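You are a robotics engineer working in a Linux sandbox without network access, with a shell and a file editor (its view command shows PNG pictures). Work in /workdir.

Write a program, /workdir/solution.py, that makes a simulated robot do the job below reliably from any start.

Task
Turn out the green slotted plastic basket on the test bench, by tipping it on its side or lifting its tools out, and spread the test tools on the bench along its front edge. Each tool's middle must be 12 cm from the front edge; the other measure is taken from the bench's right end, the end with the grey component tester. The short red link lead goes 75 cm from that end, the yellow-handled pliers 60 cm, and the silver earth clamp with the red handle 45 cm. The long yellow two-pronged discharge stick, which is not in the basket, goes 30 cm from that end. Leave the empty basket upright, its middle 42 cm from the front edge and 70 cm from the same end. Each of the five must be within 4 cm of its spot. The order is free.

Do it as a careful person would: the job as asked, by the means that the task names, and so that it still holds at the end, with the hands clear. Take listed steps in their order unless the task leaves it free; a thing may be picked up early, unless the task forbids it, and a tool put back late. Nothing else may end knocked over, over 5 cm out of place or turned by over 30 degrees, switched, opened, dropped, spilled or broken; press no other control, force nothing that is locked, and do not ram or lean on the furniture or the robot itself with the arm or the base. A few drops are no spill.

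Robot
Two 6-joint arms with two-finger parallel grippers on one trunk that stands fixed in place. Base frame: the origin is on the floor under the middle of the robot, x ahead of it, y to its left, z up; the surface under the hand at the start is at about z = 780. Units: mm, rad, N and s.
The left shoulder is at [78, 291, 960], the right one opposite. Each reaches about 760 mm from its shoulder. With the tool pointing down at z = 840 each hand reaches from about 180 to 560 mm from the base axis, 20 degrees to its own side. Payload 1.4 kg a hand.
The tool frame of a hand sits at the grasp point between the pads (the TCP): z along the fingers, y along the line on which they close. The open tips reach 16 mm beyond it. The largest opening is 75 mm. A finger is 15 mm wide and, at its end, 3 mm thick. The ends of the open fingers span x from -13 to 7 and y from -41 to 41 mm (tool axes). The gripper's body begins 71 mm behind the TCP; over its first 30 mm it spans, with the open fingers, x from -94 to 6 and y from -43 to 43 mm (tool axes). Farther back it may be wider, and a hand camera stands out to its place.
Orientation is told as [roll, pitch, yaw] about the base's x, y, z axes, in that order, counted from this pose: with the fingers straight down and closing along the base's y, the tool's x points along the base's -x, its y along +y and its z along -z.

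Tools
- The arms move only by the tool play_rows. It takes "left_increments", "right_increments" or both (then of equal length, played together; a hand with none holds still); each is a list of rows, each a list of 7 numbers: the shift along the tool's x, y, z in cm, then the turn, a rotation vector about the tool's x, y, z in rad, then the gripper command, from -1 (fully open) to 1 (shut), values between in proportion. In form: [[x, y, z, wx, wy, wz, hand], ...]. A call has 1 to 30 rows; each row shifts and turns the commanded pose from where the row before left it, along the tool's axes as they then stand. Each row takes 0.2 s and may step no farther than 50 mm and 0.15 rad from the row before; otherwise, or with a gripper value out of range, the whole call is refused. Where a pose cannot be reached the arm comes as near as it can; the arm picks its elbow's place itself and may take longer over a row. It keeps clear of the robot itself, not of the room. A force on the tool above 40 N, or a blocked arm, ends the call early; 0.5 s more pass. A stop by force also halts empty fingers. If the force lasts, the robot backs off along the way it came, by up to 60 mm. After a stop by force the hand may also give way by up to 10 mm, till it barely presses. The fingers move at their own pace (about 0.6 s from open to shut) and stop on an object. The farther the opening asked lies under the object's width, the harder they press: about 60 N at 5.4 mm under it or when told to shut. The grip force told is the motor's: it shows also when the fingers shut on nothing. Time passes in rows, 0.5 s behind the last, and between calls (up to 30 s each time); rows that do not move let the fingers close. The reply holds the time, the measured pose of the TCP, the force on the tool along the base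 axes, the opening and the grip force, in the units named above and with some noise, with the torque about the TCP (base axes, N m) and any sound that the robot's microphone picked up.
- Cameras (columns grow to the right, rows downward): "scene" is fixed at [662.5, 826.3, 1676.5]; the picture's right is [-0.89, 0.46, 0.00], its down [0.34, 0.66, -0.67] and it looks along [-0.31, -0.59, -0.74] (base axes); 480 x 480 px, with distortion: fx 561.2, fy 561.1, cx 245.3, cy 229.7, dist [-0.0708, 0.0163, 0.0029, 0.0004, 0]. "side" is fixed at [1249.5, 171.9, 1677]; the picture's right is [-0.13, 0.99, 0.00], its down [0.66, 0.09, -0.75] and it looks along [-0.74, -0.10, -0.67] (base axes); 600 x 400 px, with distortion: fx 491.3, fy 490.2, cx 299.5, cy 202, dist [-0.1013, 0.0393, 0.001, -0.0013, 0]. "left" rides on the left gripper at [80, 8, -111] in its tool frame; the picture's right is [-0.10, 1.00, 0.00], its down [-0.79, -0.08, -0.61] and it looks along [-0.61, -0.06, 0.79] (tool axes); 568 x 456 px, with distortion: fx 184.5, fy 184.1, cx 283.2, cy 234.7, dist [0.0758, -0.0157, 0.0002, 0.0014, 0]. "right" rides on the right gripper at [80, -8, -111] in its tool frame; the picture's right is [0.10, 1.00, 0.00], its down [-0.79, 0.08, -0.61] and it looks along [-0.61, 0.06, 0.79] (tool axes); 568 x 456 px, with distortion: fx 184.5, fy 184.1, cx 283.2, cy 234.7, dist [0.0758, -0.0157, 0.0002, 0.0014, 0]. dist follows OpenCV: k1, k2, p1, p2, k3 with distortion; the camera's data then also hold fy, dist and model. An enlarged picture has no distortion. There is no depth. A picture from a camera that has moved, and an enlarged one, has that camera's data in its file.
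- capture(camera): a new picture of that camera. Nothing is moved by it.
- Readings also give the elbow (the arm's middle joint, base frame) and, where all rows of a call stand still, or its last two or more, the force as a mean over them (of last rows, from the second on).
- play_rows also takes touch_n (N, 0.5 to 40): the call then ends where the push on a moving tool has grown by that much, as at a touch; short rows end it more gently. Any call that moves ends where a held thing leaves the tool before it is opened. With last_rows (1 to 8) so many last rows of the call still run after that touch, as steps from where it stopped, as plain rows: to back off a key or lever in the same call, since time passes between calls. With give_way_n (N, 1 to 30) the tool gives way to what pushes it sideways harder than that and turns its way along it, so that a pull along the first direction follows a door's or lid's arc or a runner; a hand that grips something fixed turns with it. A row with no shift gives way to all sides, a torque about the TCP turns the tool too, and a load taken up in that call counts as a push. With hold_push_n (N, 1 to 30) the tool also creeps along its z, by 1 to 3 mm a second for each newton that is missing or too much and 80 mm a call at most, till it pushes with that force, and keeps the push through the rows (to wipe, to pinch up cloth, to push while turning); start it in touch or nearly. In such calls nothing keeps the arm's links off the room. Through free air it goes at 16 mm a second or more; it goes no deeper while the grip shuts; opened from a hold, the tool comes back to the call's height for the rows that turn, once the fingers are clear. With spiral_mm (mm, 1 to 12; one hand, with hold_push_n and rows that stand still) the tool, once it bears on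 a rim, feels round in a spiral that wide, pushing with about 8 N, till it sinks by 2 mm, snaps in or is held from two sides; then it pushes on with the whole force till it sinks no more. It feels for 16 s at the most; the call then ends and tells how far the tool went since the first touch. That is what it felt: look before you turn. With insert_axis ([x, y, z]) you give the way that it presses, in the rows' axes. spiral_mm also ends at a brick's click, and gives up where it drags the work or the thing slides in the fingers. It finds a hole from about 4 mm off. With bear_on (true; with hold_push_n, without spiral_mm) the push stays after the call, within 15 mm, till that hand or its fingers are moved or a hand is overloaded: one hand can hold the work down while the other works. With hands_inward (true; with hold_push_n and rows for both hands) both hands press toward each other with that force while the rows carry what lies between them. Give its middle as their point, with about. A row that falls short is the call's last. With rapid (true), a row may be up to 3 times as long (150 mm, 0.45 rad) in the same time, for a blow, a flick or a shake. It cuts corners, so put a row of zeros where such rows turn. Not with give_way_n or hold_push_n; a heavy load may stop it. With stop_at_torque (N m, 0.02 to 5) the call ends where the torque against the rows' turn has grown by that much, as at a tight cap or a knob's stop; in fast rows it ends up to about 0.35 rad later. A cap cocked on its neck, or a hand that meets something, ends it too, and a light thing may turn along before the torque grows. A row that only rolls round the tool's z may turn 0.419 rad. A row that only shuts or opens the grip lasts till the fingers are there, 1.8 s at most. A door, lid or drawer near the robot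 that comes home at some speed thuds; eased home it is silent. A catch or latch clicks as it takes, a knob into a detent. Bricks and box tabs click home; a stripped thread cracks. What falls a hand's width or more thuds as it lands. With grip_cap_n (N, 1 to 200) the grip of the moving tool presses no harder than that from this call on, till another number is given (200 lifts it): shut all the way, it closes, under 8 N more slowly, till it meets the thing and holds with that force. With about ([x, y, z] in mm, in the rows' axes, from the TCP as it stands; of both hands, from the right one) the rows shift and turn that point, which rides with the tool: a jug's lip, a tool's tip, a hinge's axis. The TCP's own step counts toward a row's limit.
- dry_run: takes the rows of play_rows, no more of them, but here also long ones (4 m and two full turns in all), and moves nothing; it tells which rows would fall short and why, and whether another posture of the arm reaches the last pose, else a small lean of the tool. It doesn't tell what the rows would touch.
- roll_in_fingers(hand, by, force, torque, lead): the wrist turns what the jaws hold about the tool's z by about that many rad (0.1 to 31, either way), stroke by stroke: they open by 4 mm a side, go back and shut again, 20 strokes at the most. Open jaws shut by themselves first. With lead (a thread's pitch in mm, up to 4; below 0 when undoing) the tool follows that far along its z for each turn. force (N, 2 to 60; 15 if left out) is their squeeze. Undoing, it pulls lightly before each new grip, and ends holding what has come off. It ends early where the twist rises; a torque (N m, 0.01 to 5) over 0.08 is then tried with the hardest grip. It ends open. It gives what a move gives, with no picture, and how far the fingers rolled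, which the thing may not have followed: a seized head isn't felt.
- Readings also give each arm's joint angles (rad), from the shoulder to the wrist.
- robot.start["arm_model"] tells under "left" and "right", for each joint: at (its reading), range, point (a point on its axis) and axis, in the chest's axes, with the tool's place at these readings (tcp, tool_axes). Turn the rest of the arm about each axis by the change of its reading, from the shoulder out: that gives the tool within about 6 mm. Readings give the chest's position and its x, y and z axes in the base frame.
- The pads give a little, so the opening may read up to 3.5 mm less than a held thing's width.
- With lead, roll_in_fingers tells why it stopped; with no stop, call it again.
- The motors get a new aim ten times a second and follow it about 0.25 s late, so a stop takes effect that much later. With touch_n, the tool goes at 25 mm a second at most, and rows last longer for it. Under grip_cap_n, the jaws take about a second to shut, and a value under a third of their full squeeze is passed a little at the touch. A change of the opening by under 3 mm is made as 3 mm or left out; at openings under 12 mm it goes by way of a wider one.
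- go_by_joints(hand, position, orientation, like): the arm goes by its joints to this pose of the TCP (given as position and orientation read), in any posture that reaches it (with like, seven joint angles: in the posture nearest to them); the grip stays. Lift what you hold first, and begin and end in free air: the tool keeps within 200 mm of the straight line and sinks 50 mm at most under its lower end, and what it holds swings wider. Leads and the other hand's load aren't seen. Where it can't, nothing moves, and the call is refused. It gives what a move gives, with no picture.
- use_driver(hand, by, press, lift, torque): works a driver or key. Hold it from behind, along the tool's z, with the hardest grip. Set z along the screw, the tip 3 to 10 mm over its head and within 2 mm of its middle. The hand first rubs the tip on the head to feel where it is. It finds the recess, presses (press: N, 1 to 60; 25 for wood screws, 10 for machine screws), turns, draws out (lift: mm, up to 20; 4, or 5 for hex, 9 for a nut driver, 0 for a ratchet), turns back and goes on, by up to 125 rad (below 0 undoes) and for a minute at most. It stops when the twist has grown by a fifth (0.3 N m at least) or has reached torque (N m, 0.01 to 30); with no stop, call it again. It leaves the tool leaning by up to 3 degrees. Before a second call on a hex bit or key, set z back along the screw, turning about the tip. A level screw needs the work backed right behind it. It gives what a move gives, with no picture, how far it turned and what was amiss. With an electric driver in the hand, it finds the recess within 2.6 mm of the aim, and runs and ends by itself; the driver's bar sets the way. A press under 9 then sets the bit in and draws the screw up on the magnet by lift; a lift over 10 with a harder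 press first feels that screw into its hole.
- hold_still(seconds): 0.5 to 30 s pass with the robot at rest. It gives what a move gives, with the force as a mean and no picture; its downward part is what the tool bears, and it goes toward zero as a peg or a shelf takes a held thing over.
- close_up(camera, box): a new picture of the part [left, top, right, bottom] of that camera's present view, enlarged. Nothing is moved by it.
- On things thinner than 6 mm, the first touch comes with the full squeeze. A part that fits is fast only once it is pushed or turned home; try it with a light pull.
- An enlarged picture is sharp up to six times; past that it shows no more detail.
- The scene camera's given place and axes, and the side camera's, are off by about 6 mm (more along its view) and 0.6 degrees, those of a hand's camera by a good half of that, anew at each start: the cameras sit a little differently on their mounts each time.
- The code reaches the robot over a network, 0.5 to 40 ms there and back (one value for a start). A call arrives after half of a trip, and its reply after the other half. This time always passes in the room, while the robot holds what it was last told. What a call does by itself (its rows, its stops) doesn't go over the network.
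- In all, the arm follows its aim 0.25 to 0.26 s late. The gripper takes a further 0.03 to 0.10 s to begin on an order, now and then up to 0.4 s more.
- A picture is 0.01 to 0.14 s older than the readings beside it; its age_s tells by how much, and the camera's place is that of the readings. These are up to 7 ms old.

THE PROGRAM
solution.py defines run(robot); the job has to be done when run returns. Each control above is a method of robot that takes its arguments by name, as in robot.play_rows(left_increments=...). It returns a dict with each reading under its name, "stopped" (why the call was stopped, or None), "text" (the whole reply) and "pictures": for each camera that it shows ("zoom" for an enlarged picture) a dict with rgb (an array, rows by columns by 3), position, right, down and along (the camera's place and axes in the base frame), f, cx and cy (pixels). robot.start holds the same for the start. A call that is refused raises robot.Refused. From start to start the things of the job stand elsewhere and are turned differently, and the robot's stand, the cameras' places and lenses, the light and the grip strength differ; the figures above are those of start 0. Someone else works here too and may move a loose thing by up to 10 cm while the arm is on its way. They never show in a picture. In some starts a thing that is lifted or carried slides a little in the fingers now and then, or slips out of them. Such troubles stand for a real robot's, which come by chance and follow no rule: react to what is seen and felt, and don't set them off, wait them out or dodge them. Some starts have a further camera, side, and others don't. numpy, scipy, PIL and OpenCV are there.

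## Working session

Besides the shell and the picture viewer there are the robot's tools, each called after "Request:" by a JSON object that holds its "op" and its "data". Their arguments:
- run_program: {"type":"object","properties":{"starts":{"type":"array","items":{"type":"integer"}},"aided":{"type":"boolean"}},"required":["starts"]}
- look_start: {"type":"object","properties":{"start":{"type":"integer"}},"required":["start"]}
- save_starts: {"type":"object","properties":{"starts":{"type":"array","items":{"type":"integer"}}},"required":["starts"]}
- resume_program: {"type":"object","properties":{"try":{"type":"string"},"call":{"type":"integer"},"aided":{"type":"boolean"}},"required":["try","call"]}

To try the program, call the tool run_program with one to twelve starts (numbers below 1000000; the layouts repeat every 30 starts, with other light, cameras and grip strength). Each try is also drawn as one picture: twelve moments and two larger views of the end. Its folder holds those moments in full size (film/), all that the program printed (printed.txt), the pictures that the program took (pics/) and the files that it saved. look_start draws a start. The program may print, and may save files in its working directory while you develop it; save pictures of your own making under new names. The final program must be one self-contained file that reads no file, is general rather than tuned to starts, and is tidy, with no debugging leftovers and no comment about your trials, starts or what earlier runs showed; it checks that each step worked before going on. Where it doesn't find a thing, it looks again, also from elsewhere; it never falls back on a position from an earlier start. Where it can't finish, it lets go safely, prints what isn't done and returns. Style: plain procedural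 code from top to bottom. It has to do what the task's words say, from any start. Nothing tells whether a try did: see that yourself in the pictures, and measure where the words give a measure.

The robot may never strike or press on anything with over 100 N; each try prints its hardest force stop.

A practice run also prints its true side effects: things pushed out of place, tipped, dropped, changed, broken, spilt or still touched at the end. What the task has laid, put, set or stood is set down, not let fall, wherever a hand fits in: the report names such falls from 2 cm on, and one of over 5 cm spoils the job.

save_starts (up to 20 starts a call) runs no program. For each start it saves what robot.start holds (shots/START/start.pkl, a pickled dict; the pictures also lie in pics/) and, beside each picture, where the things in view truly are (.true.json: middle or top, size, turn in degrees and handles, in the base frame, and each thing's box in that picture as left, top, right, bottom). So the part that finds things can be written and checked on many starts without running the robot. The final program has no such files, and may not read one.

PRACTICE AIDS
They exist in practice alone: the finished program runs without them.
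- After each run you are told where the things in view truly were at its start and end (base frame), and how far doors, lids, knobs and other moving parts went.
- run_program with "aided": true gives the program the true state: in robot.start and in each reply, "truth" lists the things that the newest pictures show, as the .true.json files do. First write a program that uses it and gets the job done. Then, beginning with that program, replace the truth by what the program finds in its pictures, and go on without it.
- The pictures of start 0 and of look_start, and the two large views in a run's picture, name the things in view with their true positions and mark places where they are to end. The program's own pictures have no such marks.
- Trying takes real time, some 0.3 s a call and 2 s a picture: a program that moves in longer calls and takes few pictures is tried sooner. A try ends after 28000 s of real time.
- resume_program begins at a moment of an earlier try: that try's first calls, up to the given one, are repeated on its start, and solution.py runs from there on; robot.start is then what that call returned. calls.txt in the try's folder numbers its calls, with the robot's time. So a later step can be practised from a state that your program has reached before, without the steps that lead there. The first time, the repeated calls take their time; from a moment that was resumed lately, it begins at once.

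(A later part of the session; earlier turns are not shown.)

View /workdir/v/a.png

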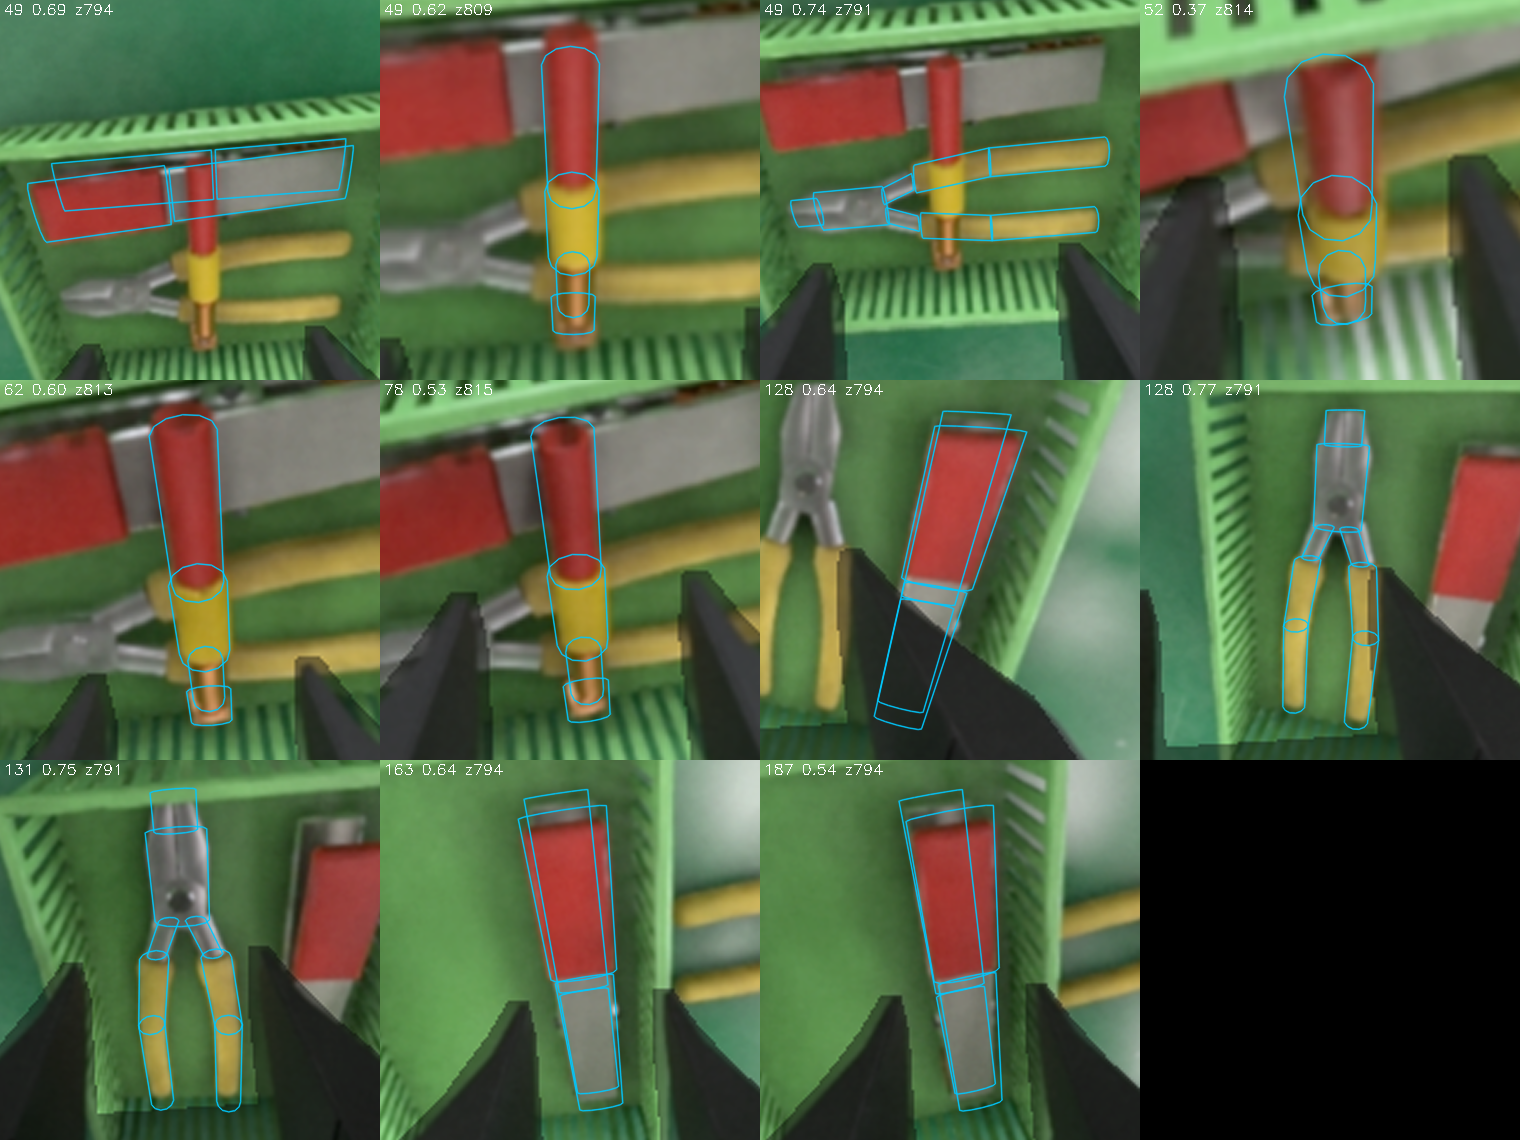

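```bash
cd /workdir && ls && wc -l src/*.py && cat src/a_head.py src/b_vision.py
```

```text
build.py
colstat.py
dev_tail.py
devlib.py
ed.py
kin.py
logview.py
pics
prog.py
runs
shots
solution.py
src
start0
t1.py
t10.py
t11.py
t2.py
t3.py
t4.py
t5.py
t6.py
t7.py
t8.py
t9.py
tools_common.py
v
vis0.py
  150 src/a_head.py
  269 src/b_vision.py
  116 src/c_motion.py
  192 src/d_look.py
  119 src/e_plan.py
  156 src/f_steps.py
 1002 total
"""Lift the test tools out of the green basket, lay them along the bench's front edge, and move the basket back.

Lengths are in mm, angles in rad. A pose is [x, y, z, yaw, pitch, roll] in the base frame. A hand's own axes are
x toward the fingers' broad back, y along the closing line and z up from the grasp point toward the wrist.
"""
import itertools

import cv2
import numpy as np
from scipy.optimize import least_squares
from scipy.spatial import cKDTree
from scipy.spatial.transform import Rotation

BENCH_Z = 780.0
RIM_Z = BENCH_Z + 60
STICK, LEAD, CLAMP, PLIERS, BASKET = "discharge stick", "link lead", "earth clamp", "pliers", "basket"
TOOLS = [STICK, LEAD, PLIERS, CLAMP]

# Where each middle belongs: from the front edge, from the right end.
SPOTS = {STICK: (120, 300), LEAD: (120, 750), CLAMP: (120, 450), PLIERS: (120, 600), BASKET: (420, 700)}

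# Each tool as coloured bars about its middle: colour, one end, other end, half width, half height.
# The first bar is the one by which it is searched.
BARS = {
    STICK: [("yellow", (-99, 0, 0), (30, 0, 0), 13, 12), ("steel", (31, 0, 0), (65, 0, 0), 10.5, 10),
            ("copper", (67, 4, 0), (101, 12, 0), 2, 2), ("copper", (67, -4, 0), (101, -12, 0), 2, 2)],
    LEAD: [("red", (-60, 0, 0), (-17, 0, 0), 7.5, 7.5), ("yellow", (-17, 0, 0), (13, 0, 0), 8.5, 8.5),
           ("copper", (17, 0, 0), (40, 0, 0), 6, 6), ("copper", (40, 0, -4), (62, 0, -4), 8.5, 2)],
    CLAMP: [("red", (14, 0, 19), (75, 0, 30), 13.5, 4), ("steel", (-75, 0, 5), (12, 0, 19), 12, 2),
            ("steel", (-75, 0, -9), (-10, 0, -9), 12, 2), ("hidden", (-8, 0, -9), (75, 0, -9), 12, 2)],
    PLIERS: [("yellow", (-84, 20, 0), (-25, 20, 0), 7, 8), ("yellow", (-84, -20, 0), (-25, -20, 0), 7, 8),
             ("yellow", (-25, 20, 0), (15, 14.5, 0), 7, 8), ("yellow", (-25, -20, 0), (15, -14.5, 0), 7, 8),
             ("steel", (17, 13, 0), (34, 6, 0), 4.5, 4), ("steel", (17, -13, 0), (34, -6, 0), 4.5, 4),
             ("steel", (34, 0, 0), (72, 0, 0), 12, 5.5), ("steel", (72, 0, 0), (86, 0, 0), 8.5, 4)],
}
REST_HEIGHT = {STICK: 12, LEAD: 8.5, CLAMP: 11, PLIERS: 8, BASKET: 0}
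COLOUR_WEIGHT = {"red": 1.0, "yellow": 1.0, "copper": 0.6, "steel": 0.3}
COLOURS = list(COLOUR_WEIGHT)
BASKET_CORNERS = np.array([(sx * x, sy * y, z) for x, y, z in ((101.5, 71.5, 60), (101.5, 71.5, 56), (100, 70, 0))
                           for sx in (-1, 1) for sy in (-1, 1)])

# A finger's wedge: height above its tip, thickness there, and how far its back reaches there.
FINGER = np.array([(0, 3, 10), (20, 7, 31), (40, 13, 53), (52, 18, 72), (62, 23, 105), (100, 23, 105)], float)
TIP = 16.0
OPEN = 75.0
TOOL_AXES = np.array([-1.0, 1.0, -1.0])

# Ways to take each thing: the point between the pads, the hand's turn from the thing's length, width, cost.
GRIPS = {
    STICK: [((x, 0, -4), 0, 26, abs(x + 10) / 20) for x in (-60, -35, -10, 15)],
    LEAD: [((x, 0, -2), 0, 18, abs(x) / 10) for x in (-25, 0, 25)],
    CLAMP: [((-12, 0, -3), 0, 27, 0), ((28, 0, 16), 0, 27, 1), ((45, 0, 19), 0, 27, 3)],
    PLIERS: [((44, 0, 0), 0, 24, 0), ((-30, 0, 0), 0, 54, 2)],
    BASKET: [((x, y, 40), np.pi / 2, 6, abs(y) / 30) for x in (-98, 98) for y in (-40, 0, 40)]
    + [((x, y, 40), 0, 6, 0.5 + abs(x) / 30) for x in (-50, 0, 50) for y in (-68, 68)],
}

HANDS = ["left", "right"]
SHOULDER = {"left": np.array([60.0, 300, 960]), "right": np.array([60.0, -300, 960])}
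PARKED = {"left": np.array([130.0, 560, 990, 1.3, 0, 0]), "right": np.array([130.0, -560, 990, -1.3, 0, 0])}
UPPER_ARM, FOREARM, WRIST = 264.0, 252.0, (44, 0, 167)
ROBOT_PLATE = np.array([(165, y, z) for y in range(-440, 441, 8) for z in (790, 820, 850)], float)
LOOK_Z = BENCH_Z + 140
GOOD_ENOUGH = 20
TRIES = 8
MATCH = {STICK: 0.45, LEAD: 0.4, CLAMP: 0.5, PLIERS: 0.5}


# ---------------------------------------------------------------- geometry

def axes(pose):
    """Rotation matrix of a pose, or of each of an array of poses."""
    angles = np.asarray(pose, float)[..., 3:]
    return Rotation.from_euler("ZYX", angles.reshape(-1, 3)).as_matrix().reshape(angles.shape[:-1] + (3, 3))


def to_base(pose, points):
    return np.asarray(points, float) @ axes(pose).swapaxes(-1, -2) + pose[..., None, :3]


def to_local(pose, points):
    return (points - pose[..., None, :3]) @ axes(pose)


def wrap(angle, period=2 * np.pi):
    return (angle + period / 2) % period - period / 2


def at_height(pose, z):
    return np.r_[pose[:2], z, pose[3:]]


def flat(pose):
    return np.r_[pose[:4], 0, 0]


def backed_off(pose, distance):
    """The pose moved along its own z."""
    return np.r_[to_base(pose, [(0, 0, distance)])[0], pose[3:]]


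def leaned(pose, turn):
    """The pose turned about its own point by a rotation vector in the base frame."""
    yaw, pitch, roll = Rotation.from_matrix(Rotation.from_rotvec(turn).as_matrix() @ axes(pose)).as_euler("ZYX")
    return np.r_[pose[:3], pose[3] + wrap(yaw - pose[3]), pitch, roll]


def moved_along(pose, before, after):
    """Where a pose gets to when it rides on a thing that shifts and turns from before to after."""
    place = to_base(flat(after), to_local(flat(before), pose[None, :3]))[0]
    return np.r_[place, pose[3] + wrap(after[3] - before[3]), pose[4:]]


def apart(a, b):
    """Distance along the bench between two poses."""
    return np.hypot(a[0] - b[0], a[1] - b[1])


def body_points(name):
    """Points on a thing's surface, about its middle. The basket's floor lies sunk, to count only in plan view."""
    if name == BASKET:
        ring = [(x, y) for x in np.linspace(-98, 98, 50) for y in (-68, 68)]
        ring += [(x, y) for y in np.linspace(-68, 68, 35) for x in (-98, 98)]
        floor = [(x, y, -15) for x in range(-80, 81, 20) for y in range(-50, 51, 20)]
        return np.array([(x, y, z) for x, y in ring for z in (30, 60)] + floor)
    points = []
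    for _, a, b, width, height in BARS[name]:
        line = np.linspace(a, b, int(abs(b[0] - a[0]) / 4) + 2)
        points += [line + (0, y * width, z * height) for y, z in ((-1, 0), (1, 0), (0, -1), (-0.7, 1), (0.7, 1))]
    return np.vstack(points)


def settled(name, pose, beneath, floor):
    """A tool's pose with the height and slope at which it rests on the floor and on the points beneath it."""
    spine = np.vstack([np.linspace(a, b, 12) - (0, 0, height) for _, a, b, _, height in BARS[name]])
    ground = np.full(len(spine), floor)
    if len(beneath):
        gaps = np.linalg.norm(to_base(flat(pose), spine)[:, None, :2] - beneath[:, :2], axis=-1)
        ground = np.where(gaps < 5, beneath[:, 2], floor).max(axis=1)
    slopes = np.linspace(-0.5, 0.5, 41)
    heights = (ground - spine[:, 2] + np.outer(np.sin(slopes), spine[:, 0])).max(axis=1)
    return np.r_[pose[:2], heights.min(), pose[3], slopes[heights.argmin()], pose[5]]


def in_basket(basket, pose, margin=0):
    if basket is None:
        return False
    x, y, _ = to_local(basket, pose[None, :3])[0]
    return abs(x) < 100 + margin and abs(y) < 70 + margin


# ---------------------------------------------------------------- pictures

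def white_gains(rgb):
    """Channel gains that make the grey parts of a picture neutral."""
    pixels = rgb[::3, ::3].reshape(-1, 3).astype(np.float32) + 1
    gains = np.ones(3, np.float32)
    for limit in (0.3, 0.18, 0.12):
        high, low = (pixels * gains).max(1), (pixels * gains).min(1)
        grey = (high - low < limit * high) & (high > 40) & (high < 235)
        if grey.sum() > 50:
            gains = np.median(pixels[grey, 1:2] / pixels[grey], axis=0)
    return gains


def make_view(picture, gains):
    """A picture freed of distortion and colour cast, with its camera and its colour masks."""
    lens = np.array([[picture["f"], 0, picture["cx"]], [0, picture.get("fy", picture["f"]), picture["cy"]], [0, 0, 1]])
    rgb = picture["rgb"]
    seen = np.ones(rgb.shape[:2], bool)
    if "dist" in picture:
        dist = np.array(picture["dist"], float)
        rgb = cv2.undistort(rgb, lens, dist)
        seen = cv2.undistort(seen.astype(np.uint8) * 255, lens, dist) > 250
    seen[[0, -1]] = seen[:, [0, -1]] = False
    image = cv2.GaussianBlur(rgb.astype(np.float32) * gains / 255, (0, 0), 0.6)
    hue, sat, val = cv2.split(cv2.cvtColor(image, cv2.COLOR_RGB2HSV))
    bench = (hue >= 127) & (hue < 175) & (sat * val > 0.055)
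    return {"position": np.array(picture["position"], float), "lens": lens, "image": image, "seen": seen,
            "axes": np.array([picture["right"], picture["down"], picture["along"]], float),
            "green": (hue > 75) & (hue < 180) & (sat > 0.2) & (val > 0.08),
            "bench": bench,
            "basket": (hue > 85) & (hue < 127) & (sat > 0.22) & (val > 0.15),
            "red": ((hue < 13) | (hue > 335)) & (sat > 0.3) & (val > 0.15),
            "copper": (hue > 10) & (hue < 44) & (sat > 0.35) & (val > 0.15),
            "yellow": (hue > 33) & (hue < 72) & (sat > 0.3) & (val > 0.2),
            "steel": (sat < 0.2) & (val > 0.2) & ~bench,
            "dark": (sat < 0.3) & (val < 0.5)}


def project(view, points):
    rays = (np.asarray(points, float) - view["position"]) @ (view["lens"] @ view["axes"]).T
    return np.clip(rays[..., :2] / np.maximum(rays[..., 2:], 1e-3), -2e4, 2e4)


def pixel_index(view, points):
    """Row and column at which each point shows; points out of view fall on the picture's border."""
    pixels = np.rint(project(view, points)).astype(int)
    rows, columns = view["seen"].shape
    return np.clip(pixels[..., 1], 0, rows - 1), np.clip(pixels[..., 0], 0, columns - 1)


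def back_project(view, pixel, z):
    ray = np.linalg.solve(view["lens"] @ view["axes"], np.r_[pixel, 1.0])
    return view["position"] + ray * (z - view["position"][2]) / ray[2]


def level_grid(low, high, step, z):
    x, y = np.meshgrid(np.arange(low[0], high[0], step), np.arange(low[1], high[1], step), indexing="ij")
    return np.stack([x, y, np.full(x.shape, z)], axis=-1)


def square(size):
    return np.ones((size, size), np.uint8)


def silhouette(view, solids):
    """Mask of convex solids, each given by its corner points."""
    mask = np.zeros(view["seen"].shape, np.uint8)
    for points in solids:
        hull = cv2.convexHull(np.rint(project(view, points) * 8).astype(np.int32))
        cv2.fillConvexPoly(mask, hull, 1, shift=3)
    return mask


def gripper_solids(pose, opening):
    solids = [[(x, y, z) for x in (-8, 105) for y in (-50, 50) for z in (64, 150)]]
    for side, lower, upper in [(s, a, b) for s in (-1, 1) for a, b in zip(FINGER[:-1], FINGER[1:])]:
        solids.append([(x, side * (opening / 2 + y), height - TIP) for height, thickness, back in (lower, upper)
                       for x in (-6, back) for y in (0.5, thickness + 0.5)])
    return [to_base(pose, solid) for solid in solids]


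def camera_offset(view, pose, opening):
    """How far a hand's camera sits from its given place (hand axes), judged by where the fingertips show."""
    tips = project(view, to_base(pose, [(-6, -opening / 2, -TIP), (-6, opening / 2, -TIP)]))
    left, top = (tips.min(0) - (24, 10)).astype(int)
    right, bottom = (tips.max(0) + (24, 22)).astype(int)
    fingers = silhouette(view, gripper_solids(pose, opening))
    pattern = (2.0 * fingers - cv2.dilate(fingers, square(9)))[top:bottom, left:right]
    search = 14
    dark = view["dark"][top - search:bottom + search, left - search:right + search]
    match = cv2.matchTemplate(dark.astype(np.float32), pattern.astype(np.float32), cv2.TM_CCORR)
    shift = np.array(cv2.minMaxLoc(match)[3]) - search
    depth = (to_base(pose, [(-6, 0, -TIP)])[0] - view["position"]) @ view["axes"][2]
    return -(shift * depth / view["lens"][0, 0]) @ view["axes"][:2] @ axes(pose)


def corrected(view, pivot, error):
    """The view of a hand that truly leans by error[:2] about its grasp point and stands error[2] higher."""
    lean = Rotation.from_rotvec([error[0], error[1], 0]).as_matrix()
    position = pivot + lean @ (view["position"] - pivot) + (0, 0, error[2])
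    return dict(view, position=position, axes=view["axes"] @ lean.T)


# ---------------------------------------------------------------- finding things

def find_edge(views, across, places, span):
    """The bench's edge that bounds it toward lower x (across = 0) or lower y (1), as (place, slope), or None."""
    along = np.arange(*span, 5.0)

    def fit(place, slope):
        line = np.zeros(np.shape(place) + (len(along), 3)) + BENCH_Z
        line[..., across] = np.asarray(place)[..., None] + slope * (along - along.mean())
        line[..., 1 - across] = along
        total = 0
        for view in views:
            inside, rim, outside, beyond = (pixel_index(view, line + np.eye(3)[across] * d) for d in (12, 3, -3, -40))
            green = view["bench"].astype(float)
            total = total + (view["seen"][outside] * (green[inside] * (green[rim] - green[outside])
                                                      - 0.3 * green[beyond] - 0.1 * green[outside])).sum(-1)
        return total

    candidates = np.arange(*places, 2.0)
    slopes = np.linspace(-0.15, 0.15, 41)
    scores = np.array([fit(candidates, slope) - 40 * abs(slope) for slope in slopes])
    row, column = np.unravel_index(scores.argmax(), scores.shape)
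    if scores.max() < 14:
        return None
    return candidates[column] - slopes[row] * along.mean(), slopes[row]


def basket_outline(view):
    """Pixels on the free outer contour of the largest patch of the basket's light green."""
    mask = (view["basket"] & view["seen"]).astype(np.uint8)
    solid = (cv2.blur(mask.astype(np.float32), (5, 5)) > 0.55).astype(np.uint8)
    count, labels, stats, _ = cv2.connectedComponentsWithStats(cv2.dilate(solid, square(9)))
    if count < 2:
        return np.zeros((0, 2))
    mask &= labels == 1 + stats[1:, cv2.CC_STAT_AREA].argmax()
    contour = np.vstack(cv2.findContours(mask, cv2.RETR_EXTERNAL, cv2.CHAIN_APPROX_NONE)[0])
    on_hull = cv2.polylines(np.zeros_like(mask), [cv2.convexHull(contour)], True, 1, 3)
    blocked = ~view["seen"] | view["yellow"] | cv2.erode(view["dark"].astype(np.uint8), square(3)).astype(bool)
    blocked = cv2.dilate(blocked.astype(np.uint8), square(5))
    column, row = contour[:, 0].T
    return contour[(on_hull[row, column] > 0) & (blocked[row, column] == 0), 0].astype(float)


def hull_distance(corners, pixels):
    """Signed distance of pixels from the convex hull of corners, positive outside."""
    hull = corners[cv2.convexHull(corners.astype(np.float32), returnPoints=False)[:, 0]]
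    edges = np.roll(hull, -1, axis=0) - hull
    normals = edges[:, ::-1] * (1, -1) / np.maximum(np.linalg.norm(edges, axis=1, keepdims=True), 1e-9)
    return (pixels @ normals.T - (hull * normals).sum(1)).max(1)


def find_basket(view, pivot=None, error=(0, 0, 0), doubt=(1e-3, 1e-3, 0.1)):
    """Fit the upright basket's outline. For a hand's view the hand's error is fitted too, within its doubt.

    Returns (pose, error), or None.
    """
    pixels = basket_outline(view)
    if len(pixels) < 50:
        return None
    pivot = view["position"] if pivot is None else pivot
    pixels = pixels[::len(pixels) // 300 + 1]

    def misfit(values):
        pose = np.array([values[0], values[1], BENCH_Z, values[2], 0, 0])
        corners = project(corrected(view, pivot, values[3:]), to_base(pose, BASKET_CORNERS))
        return np.r_[hull_distance(corners, pixels) + 0.5, np.repeat((values[3:] - error) / doubt / 4, 32)]

    middle = back_project(corrected(view, pivot, error), (pixels.min(0) + pixels.max(0)) / 2, RIM_Z - 15)
    fits = []
    for yaw in np.arange(4) * np.pi / 4:
        values = np.r_[middle[:2], yaw, error]
        for softness in (6, 1):
            result = least_squares(misfit, values, loss="cauchy", f_scale=softness, max_nfev=30,
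                                   x_scale=np.r_[1, 1, 0.01, np.array(doubt) / 5])
            values = result.x
        fits.append(result)
    best = min(fits, key=lambda result: result.cost)
    pose = np.array([best.x[0], best.x[1], BENCH_Z, wrap(best.x[2], np.pi), 0, 0])
    fitted = corrected(view, pivot, best.x[3:])
    shape = silhouette(fitted, [to_base(pose, BASKET_CORNERS)]).astype(bool) & view["seen"]
    if np.mean(np.abs(best.fun[:len(pixels)]) < 2) < 0.7 or not shape.any() or view["basket"][shape].mean() < 0.3:
        return None
    return pose, best.x[3:]


def tool_scorer(view, name):
    """A function that rates poses of a tool, up to 1, by how well its bars match the colours in the view."""
    table = [(COLOURS.index(colour), COLOUR_WEIGHT[colour], width, height, *point)
             for colour, a, b, width, height in BARS[name] if colour in COLOURS
             for point in np.linspace(np.add(a, (1.5, 0, 0)), np.add(b, (-1.5, 0, 0)), int(abs(b[0] - a[0]) / 5) + 2)]
    table = np.array(table)
    colour, weight, half, centres = table[:, 0].astype(int), table[:, 1], table[:, 2:4], table[:, 4:]
    weight = weight * np.minimum(half[:, 0] / 7, 1)
    seen = view["seen"].astype(np.float32)
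    match = np.array([cv2.GaussianBlur(view[c] * seen, (0, 0), 0.8) for c in COLOURS])
    against = cv2.GaussianBlur(np.maximum(view["green"], 0.4) * seen, (0, 0), 0.8)
    inside = match - against * (1 - match)
    outside = match * np.array([c != "steel" for c in COLOURS])[:, None, None]

    def score(poses):
        turn = axes(poses)
        middles = to_base(poses, centres)
        rays = middles - view["position"]
        sideways = np.cross(turn[:, None, :, 0], rays)
        sideways /= np.linalg.norm(sideways, axis=-1, keepdims=True) + 1e-9
        radius = np.linalg.norm((sideways @ turn)[..., 1:] * half, axis=-1, keepdims=True)
        pixel = np.linalg.norm(rays, axis=-1, keepdims=True) / view["lens"][0, 0]
        inner, outer = sideways * np.maximum(radius - pixel - 0.5, 0), sideways * (radius + pixel + 1)
        total = sum(inside[(colour, *pixel_index(view, middles + d))] for d in (-inner, 0, inner)) / 3
        total -= sum(outside[(colour, *pixel_index(view, middles + d))] for d in (-outer, outer)) * 0.4
        return total @ weight / ((0.35 + 0.65 * seen[pixel_index(view, middles)]) @ weight)

    return score


def find_tool(view, name, low, high, last, beneath=(), floor=BENCH_Z):
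    """The best-matching (pose, score) of a tool between two corners of the bench, or None.

    It is taken to rest on the floor and on the points beneath it. In a tie it still points the way it last did.
    """
    score = tool_scorer(view, name)
    colour, a, b = BARS[name][0][:3]
    guesses = []
    for roll in (0, -np.pi / 2, np.pi / 2) if name == CLAMP else (0,):
        poses = np.array([(0, 0, floor + REST_HEIGHT[name], yaw, 0, roll) for yaw in np.arange(36) * np.pi / 18])
        anchors = to_base(poses, [np.add(a, b) / 2])[:, 0]
        grid = level_grid(low, high, 7.0, anchors[0, 2]).reshape(-1, 3)
        grid = grid[(view[colour] & view["seen"])[pixel_index(view, grid)]]
        guesses += [poses + np.c_[point[:2] - anchors[:, :2], np.zeros((len(poses), 4))] for point in grid]
    if not guesses:
        return None

    def merit(poses):
        turned = 0 if last is None else 1 - np.cos(poses[:, 3] - last[3])
        return score(poses) - 0.02 * turned - 0.03 * np.abs(poses[:, 5])

    guesses = np.vstack(guesses)
    rough = np.concatenate([merit(part) for part in np.array_split(guesses, len(guesses) // 2000 + 1)])
    generator = np.random.default_rng(0)
    results = []
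    for _ in range(5):
        pose = guesses[rough.argmax()]
        same = (np.linalg.norm(guesses[:, :2] - pose[:2], axis=1) < 20) & (np.abs(wrap(guesses[:, 3] - pose[3])) < 0.5)
        rough[same & (guesses[:, 5] == pose[5])] = -9
        for scale in (6, 5, 4, 3, 2, 1.5, 1, 0.6):
            rest = settled(name, pose, beneath, floor)
            pose = np.r_[back_project(view, project(view, pose[:3]), rest[2]), rest[3:]]
            tries = pose + generator.normal(size=(150, 6)) * (1, 1, 0, 0.014, 0, 0) * scale
            pose = np.r_[tries[np.argsort(merit(tries))[-10:], :5].mean(axis=0), pose[5]]
        results.append((pose, merit(pose[None])[0]))
    return max(results, key=lambda result: result[1])


def find_clutter(view, things, low, high):
    """Points on whatever else lies on the bench between two corners."""
    grid = level_grid(low, high, 2.0, BENCH_Z + 10)
    index = pixel_index(view, grid)
    top_view = np.clip(view["image"][index] * 255, 0, 255).astype(np.uint8)
    stands_out = cv2.absdiff(top_view, cv2.medianBlur(top_view, 25)).max(axis=2) > 30
    known = silhouette(view, [to_base(pose, body_points(name)) for name, pose in things.items()])
    free = cv2.erode((view["seen"] & (known == 0))[index].astype(np.uint8), square(7))
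    found = cv2.morphologyEx(free & stands_out & ~view["green"][index], cv2.MORPH_OPEN, square(3))
    return grid[::2, ::2][found[::2, ::2] > 0] + (0, 0, 10)
```

```bash
cd /workdir && cat src/c_motion.py src/d_look.py
```

```text
# ---------------------------------------------------------------- moving the arms

def bearing(hand, poses):
    """Direction from the shoulder to the wrist, for each pose."""
    wrist = to_base(poses, [WRIST])[..., 0, :] - SHOULDER[hand]
    return np.arctan2(wrist[..., 1], wrist[..., 0])


def in_reach(hand, poses):
    """Whether the arm can take each pose with some room left in every joint."""
    wrist = to_base(poses, [WRIST])[..., 0, :] - SHOULDER[hand]
    heading, up = bearing(hand, poses), axes(poses)[..., 2]
    lean = np.arctan2(-up[..., 0] * np.cos(heading) - up[..., 1] * np.sin(heading), up[..., 2])
    out = np.hypot(wrist[..., 0], wrist[..., 1]) - 20 - 74 * np.sin(lean)
    high = wrist[..., 2] + 74 * np.cos(lean)
    span = np.hypot(out, high)
    bend = np.arccos(np.clip((span ** 2 + FOREARM ** 2 - UPPER_ARM ** 2) / (2 * span * FOREARM), -1, 1))
    return ((np.arctan2(high, out) - bend - lean < 0.14) & (span < 505) & (out > 110)
            & (np.abs(wrap(poses[..., 3] - heading)) < 1.92))


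def reachable(hand, pose):
    """The pose with its fingers leaning outward as far as the arm needs to take it."""
    heading = bearing(hand, pose)
    for lean in np.arange(0, 0.8, 0.04):
        result = leaned(pose, lean * np.array([np.sin(heading), -np.cos(heading), 0]))
        if in_reach(hand, result):
            return result
    return pose


def arc(hand, start, end, step):
    """Poses from start to end on a way that swings round the shoulder, with the wrist turning within its range."""
    ends = []
    for pose in (start, end):
        x, y = pose[:2] - SHOULDER[hand][:2]
        heading = np.arctan2(y, x)
        ends.append(np.r_[np.hypot(x, y), heading, pose[2], heading + wrap(pose[3] - heading), pose[4:]])
    count = max(1.1 * np.linalg.norm(end[:3] - start[:3]) / step, abs(ends[1][3] - ends[0][3]) * 330 / step)
    poses = np.linspace(*ends, int(count) + 2)
    poses[:, :2] = SHOULDER[hand][:2] + poses[:, :1] * np.c_[np.cos(poses[:, 1]), np.sin(poses[:, 1])]
    return poses


def where(job, hand):
    return np.r_[job["reading"][hand + "_position"], job["reading"][hand + "_orientation"][::-1]]


def opening_of(job, hand):
    return job["reading"][hand + "_opening"]


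def go(job, hand, poses, opening=None, pace=45):
    """Lead a hand through poses, at most pace mm a row. Returns whether it got through."""
    if opening is not None:
        job["grip"][hand] = float(np.clip(1 - 2 * opening / OPEN, -1, 1))
    aim, rows = job["aim"][hand], []
    for pose in poses:
        change = np.r_[pose[:3] - aim[:3], wrap(pose[3:] - aim[3:])]
        count = int(max(np.linalg.norm(change[:3]) / pace, np.abs(change[3:]).sum() / 0.145)) + 1
        for _ in range(count):
            after = aim + change / count
            turn = Rotation.from_matrix(axes(aim).T @ axes(after)).as_rotvec()
            shift = to_local(aim, after[None, :3])[0] / 10
            rows.append([*(shift * TOOL_AXES).tolist(), *(turn * TOOL_AXES).tolist(), job["grip"][hand]])
            aim = after
    for first in range(0, len(rows), 30):
        job["reading"] = job["robot"].play_rows(**{hand + "_increments": rows[first:first + 30]})
        if job["reading"]["stopped"] or "out of reach" in job["reading"]["text"]:
            job["aim"][hand] = where(job, hand)
            return False
    job["aim"][hand] = aim
    return True


def set_opening(job, hand, opening):
    go(job, hand, [job["aim"][hand]] * 4, opening)


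def fly(job, hand, target):
    """Take an empty hand to a pose high over the bench: up first, then across with the fingers opening."""
    start = job["aim"][hand]
    if start[2] < LOOK_Z - 15:
        clear = backed_off(start, np.clip(BENCH_Z + 55 - start[2], 0, 35))
        go(job, hand, [reachable(hand, clear), reachable(hand, at_height(clear, LOOK_Z))], pace=25)
    way = [reachable(hand, pose) for pose in arc(hand, job["aim"][hand], target, 42)[1:]]
    return go(job, hand, way + way[-1:], OPEN)


def park(job):
    for hand in HANDS:
        if apart(job["aim"][hand], PARKED[hand]) > 10:
            fly(job, hand, PARKED[hand])


def steer(job, hand, target, opening=None):
    """Go on to a nearby pose, making up for the lag that the readings show. Returns False if something blocks it."""
    lag = job["aim"][hand] - where(job, hand)
    lag = np.r_[np.clip(lag[:3], -12, 12), np.clip(wrap(lag[3:]), -0.04, 0.04)]
    return go(job, hand, [target + lag], opening, pace=15) and where(job, hand)[2] < job["aim"][hand][2] + 16


def lower(job, hand, z):
    """Sink in small steps until the hand stops following or is read at the height z. Returns whether it touched."""
    while where(job, hand)[2] > z + 1:
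        before = where(job, hand)[2]
        step = np.clip(before - z, 3, 5)
        if not go(job, hand, [job["aim"][hand] - (0, 0, step, 0, 0, 0)]):
            return True
        now = where(job, hand)[2]
        if before - now < 0.5 * step and now - job["aim"][hand][2] > 10:
            go(job, hand, [at_height(job["aim"][hand], now - 1)])
            return True
    return False


# ---------------------------------------------------------------- looking

def fixed_view(job, camera, whole=None, middle=None):
    """A new view of a fixed camera; given its whole view and a point, an enlarged one round that point."""
    if whole is None:
        picture = job["robot"].capture(camera=camera)["pictures"][camera]
    else:
        size = np.array(whole["seen"].shape[::-1])
        half = min(175 * whole["lens"][0, 0] / np.linalg.norm(middle[:3] - whole["position"]), size.min() / 2 - 1)
        centre = np.clip(project(whole, middle[:3]), half, size - half)
        box = [int(value) for value in (*(centre - half), *(centre + half))]
        picture = job["robot"].close_up(camera=camera, box=box)["pictures"]["zoom"]
    view = make_view(picture, job["gains"][camera])
    view["position"] += job["mount"][camera]
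    return view


def hand_view(job, hand):
    """A new view of a hand's camera, with the gripper masked out."""
    view = make_view(job["robot"].capture(camera=hand)["pictures"][hand], job["gains"][hand])
    view["position"] += axes(where(job, hand)) @ job["mount"][hand]
    gripper = silhouette(view, gripper_solids(where(job, hand), opening_of(job, hand)))
    view["seen"] &= cv2.dilate(gripper, square(5)) == 0
    return view


def note(job, name, pose):
    """Remember where a thing is. What lies in the basket goes along with it."""
    things = job["things"]
    if name == BASKET and BASKET in things:
        before = things[BASKET]
        pose = np.r_[pose[:3], before[3] + wrap(pose[3] - before[3], np.pi), 0, 0]
        for tool in contents(job):
            things[tool] = moved_along(things[tool], before, pose)
    things[name] = pose


def contents(job):
    things = job["things"]
    return [name for name in TOOLS if name in things and in_basket(things.get(BASKET), things[name])]


def basket_from_afar(job, camera, whole):
    rough = find_basket(whole)
    fine = rough and find_basket(fixed_view(job, camera, whole, rough[0]))
    return fine and fine[0]


def tool_from_afar(job, camera, whole, name):
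    """A tool's pose on the bare bench as a fixed camera shows it, or None."""
    basket = job["things"].get(BASKET)
    outside = whole
    if basket is not None:
        outside = dict(whole, seen=whole["seen"] & (silhouette(whole, [to_base(basket, BASKET_CORNERS)]) == 0))
    last = job["things"].get(name)
    for low, high in [job["area"]] if last is None else [(last[:2] - 90, last[:2] + 90), job["area"]]:
        rough = find_tool(outside, name, low, high, last)
        if rough and rough[1] > 0.3:
            anchor = to_base(rough[0], BARS[name][0][1:3]).mean(axis=0)
            fine = find_tool(fixed_view(job, camera, whole, anchor), name, anchor[:2] - 60, anchor[:2] + 60, last)
            if fine and fine[1] > MATCH[name] and not in_basket(basket, fine[0], 10):
                return fine[0]
    return None


def look(job, hand, names, radius):
    """Look with a hand's camera for things within radius of the hand. Returns the names of those it found.

    If the basket is among them, the hand's own error is measured on it.
    """
    things, found = job["things"], []
    view, pivot = hand_view(job, hand), where(job, hand)[:3]
    fit = BASKET in names and find_basket(view, pivot, (0, 0, 0), (0.08, 0.08, 12))
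    if fit:
        note(job, BASKET, fit[0])
        job["error"] = fit[1]
        found.append(BASKET)
    view = corrected(view, pivot, job["error"])
    for level, name in enumerate(job["pile"]):
        if name in names:
            beneath = [to_base(things[other], body_points(other)) for other in job["pile"][:level] if other in things]
            floor = BENCH_Z + 3 * in_basket(things.get(BASKET), things.get(name, pivot))
            fit = find_tool(view, name, pivot[:2] - radius, pivot[:2] + radius, things.get(name),
                            np.vstack([np.zeros((0, 3))] + beneath), floor)
            if fit and fit[1] > MATCH[name]:
                note(job, name, fit[0])
                found.append(name)
    return found


def look_over(job, place, names):
    """Fly the nearer hand over a place and look from there. Returns the names of what it found."""
    hand = min(HANDS, key=lambda side: apart(SHOULDER[side], place))
    other = HANDS[hand == "left"]
    if apart(job["aim"][other], PARKED[other]) > 10:
        fly(job, other, PARKED[other])
    x, y = place[:2] - SHOULDER[hand][:2]
    heading, out = np.arctan2(y, x), np.clip(np.hypot(x, y), 240, 560)
    spot = SHOULDER[hand][:2] + out * np.array([np.cos(heading), np.sin(heading)])
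    fly(job, hand, np.r_[spot, LOOK_Z + 15, heading, 0, 0])
    job["error"] = np.zeros(3)
    over_basket = BASKET in job["things"] and apart(job["things"][BASKET], place) < 100
    return look(job, hand, names + [BASKET] * over_basket, 170)


def search(job, name):
    """Look for a thing with the hands' cameras: where it was, in the basket, then all over the bench."""
    known = [job["things"][other] for other in dict.fromkeys((name, BASKET)) if other in job["things"]]
    others = [np.array([x, y]) for x, ys in ((500, (150, 350, -50, -250)), (300, (-350, -150, 50, 250, 450)))
              for y in ys]
    for place in known + others:
        if name in look_over(job, place, [name]):
            return True
    job["things"].pop(name, None)
    return False


def align_cameras(job):
    """Bring the fixed cameras into line with the hands, by seeing the basket with both while it stands still."""
    def sightings():
        poses = {camera: basket_from_afar(job, camera, fixed_view(job, camera)) for camera in job["fixed"]}
        return {camera: pose for camera, pose in poses.items() if pose is not None}

    after = sightings()
    for _ in range(3):
        before = after
        if before:
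            note(job, BASKET, next(iter(before.values())))
        if not (before and BASKET in look_over(job, job["things"][BASKET], TOOLS + [BASKET]) or search(job, BASKET)):
            return
        park(job)
        after = sightings()
        steady = [camera for camera in after if camera in before and apart(before[camera], after[camera]) < 6
                  and apart(after[camera], job["things"][BASKET]) < 70]
        for camera in steady:
            job["mount"][camera] += job["things"][BASKET][:3] - after[camera][:3]
        if steady:
            job["fixed"] = steady
            return


def find_spots(job):
    """Find the bench's front edge and right end, and from them the five spots. Returns whether it could."""
    def edges(views):
        front = find_edge(views, 0, (60, 400), (-500, 600))
        end = front and find_edge(views, 1, (-800, -250), (front[0], front[0] + 400))
        return end and (front, end)

    found = None
    for camera in job["fixed"]:
        found = found or edges([fixed_view(job, camera)])
    if not found:
        views = []
        for hand, x, y, yaw in (("left", 320, 500, 0), ("right", 320, -450, 0), ("right", 350, -450, 1.2)):
            fly(job, hand, np.array([x, y, LOOK_Z + 40, yaw, 0, 0]))
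            views.append(hand_view(job, hand))
        park(job)
        found = edges(views)
    if not found:
        return False
    (front, front_slope), (end, end_slope) = found

    def place(from_front, from_end):
        return np.linalg.solve([[1, -front_slope], [-end_slope, 1]], [front + from_front, end + from_end])

    job["spots"] = {name: place(*measures) for name, measures in SPOTS.items()}
    job["area"] = place(10, 10), place(600, 1100)
    job["rim"] = np.array([(*place(-10, along), BENCH_Z - 50) for along in range(0, 1200, 8)]
                          + [(*place(back, -10), BENCH_Z - 50) for back in range(0, 600, 8)])
    job["working spot"] = place(295, SHOULDER["left"][1] - end)
    return True


def survey(job):
    """With the arms parked, look where everything outside the basket lies. Returns the names of what it saw."""
    seen, views = [], {}
    for name in [BASKET] + TOOLS:
        for camera in job["fixed"]:
            if name not in seen and name not in contents(job):
                if camera not in views:
                    views[camera] = fixed_view(job, camera)
                if name == BASKET:
                    pose = basket_from_afar(job, camera, views[camera])
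                else:
                    pose = tool_from_afar(job, camera, views[camera], name)
                if pose is not None:
                    note(job, name, pose)
                    seen.append(name)
    job["clutter"] = find_clutter(views[job["fixed"][0]], job["things"], *job["area"])
    return seen
```

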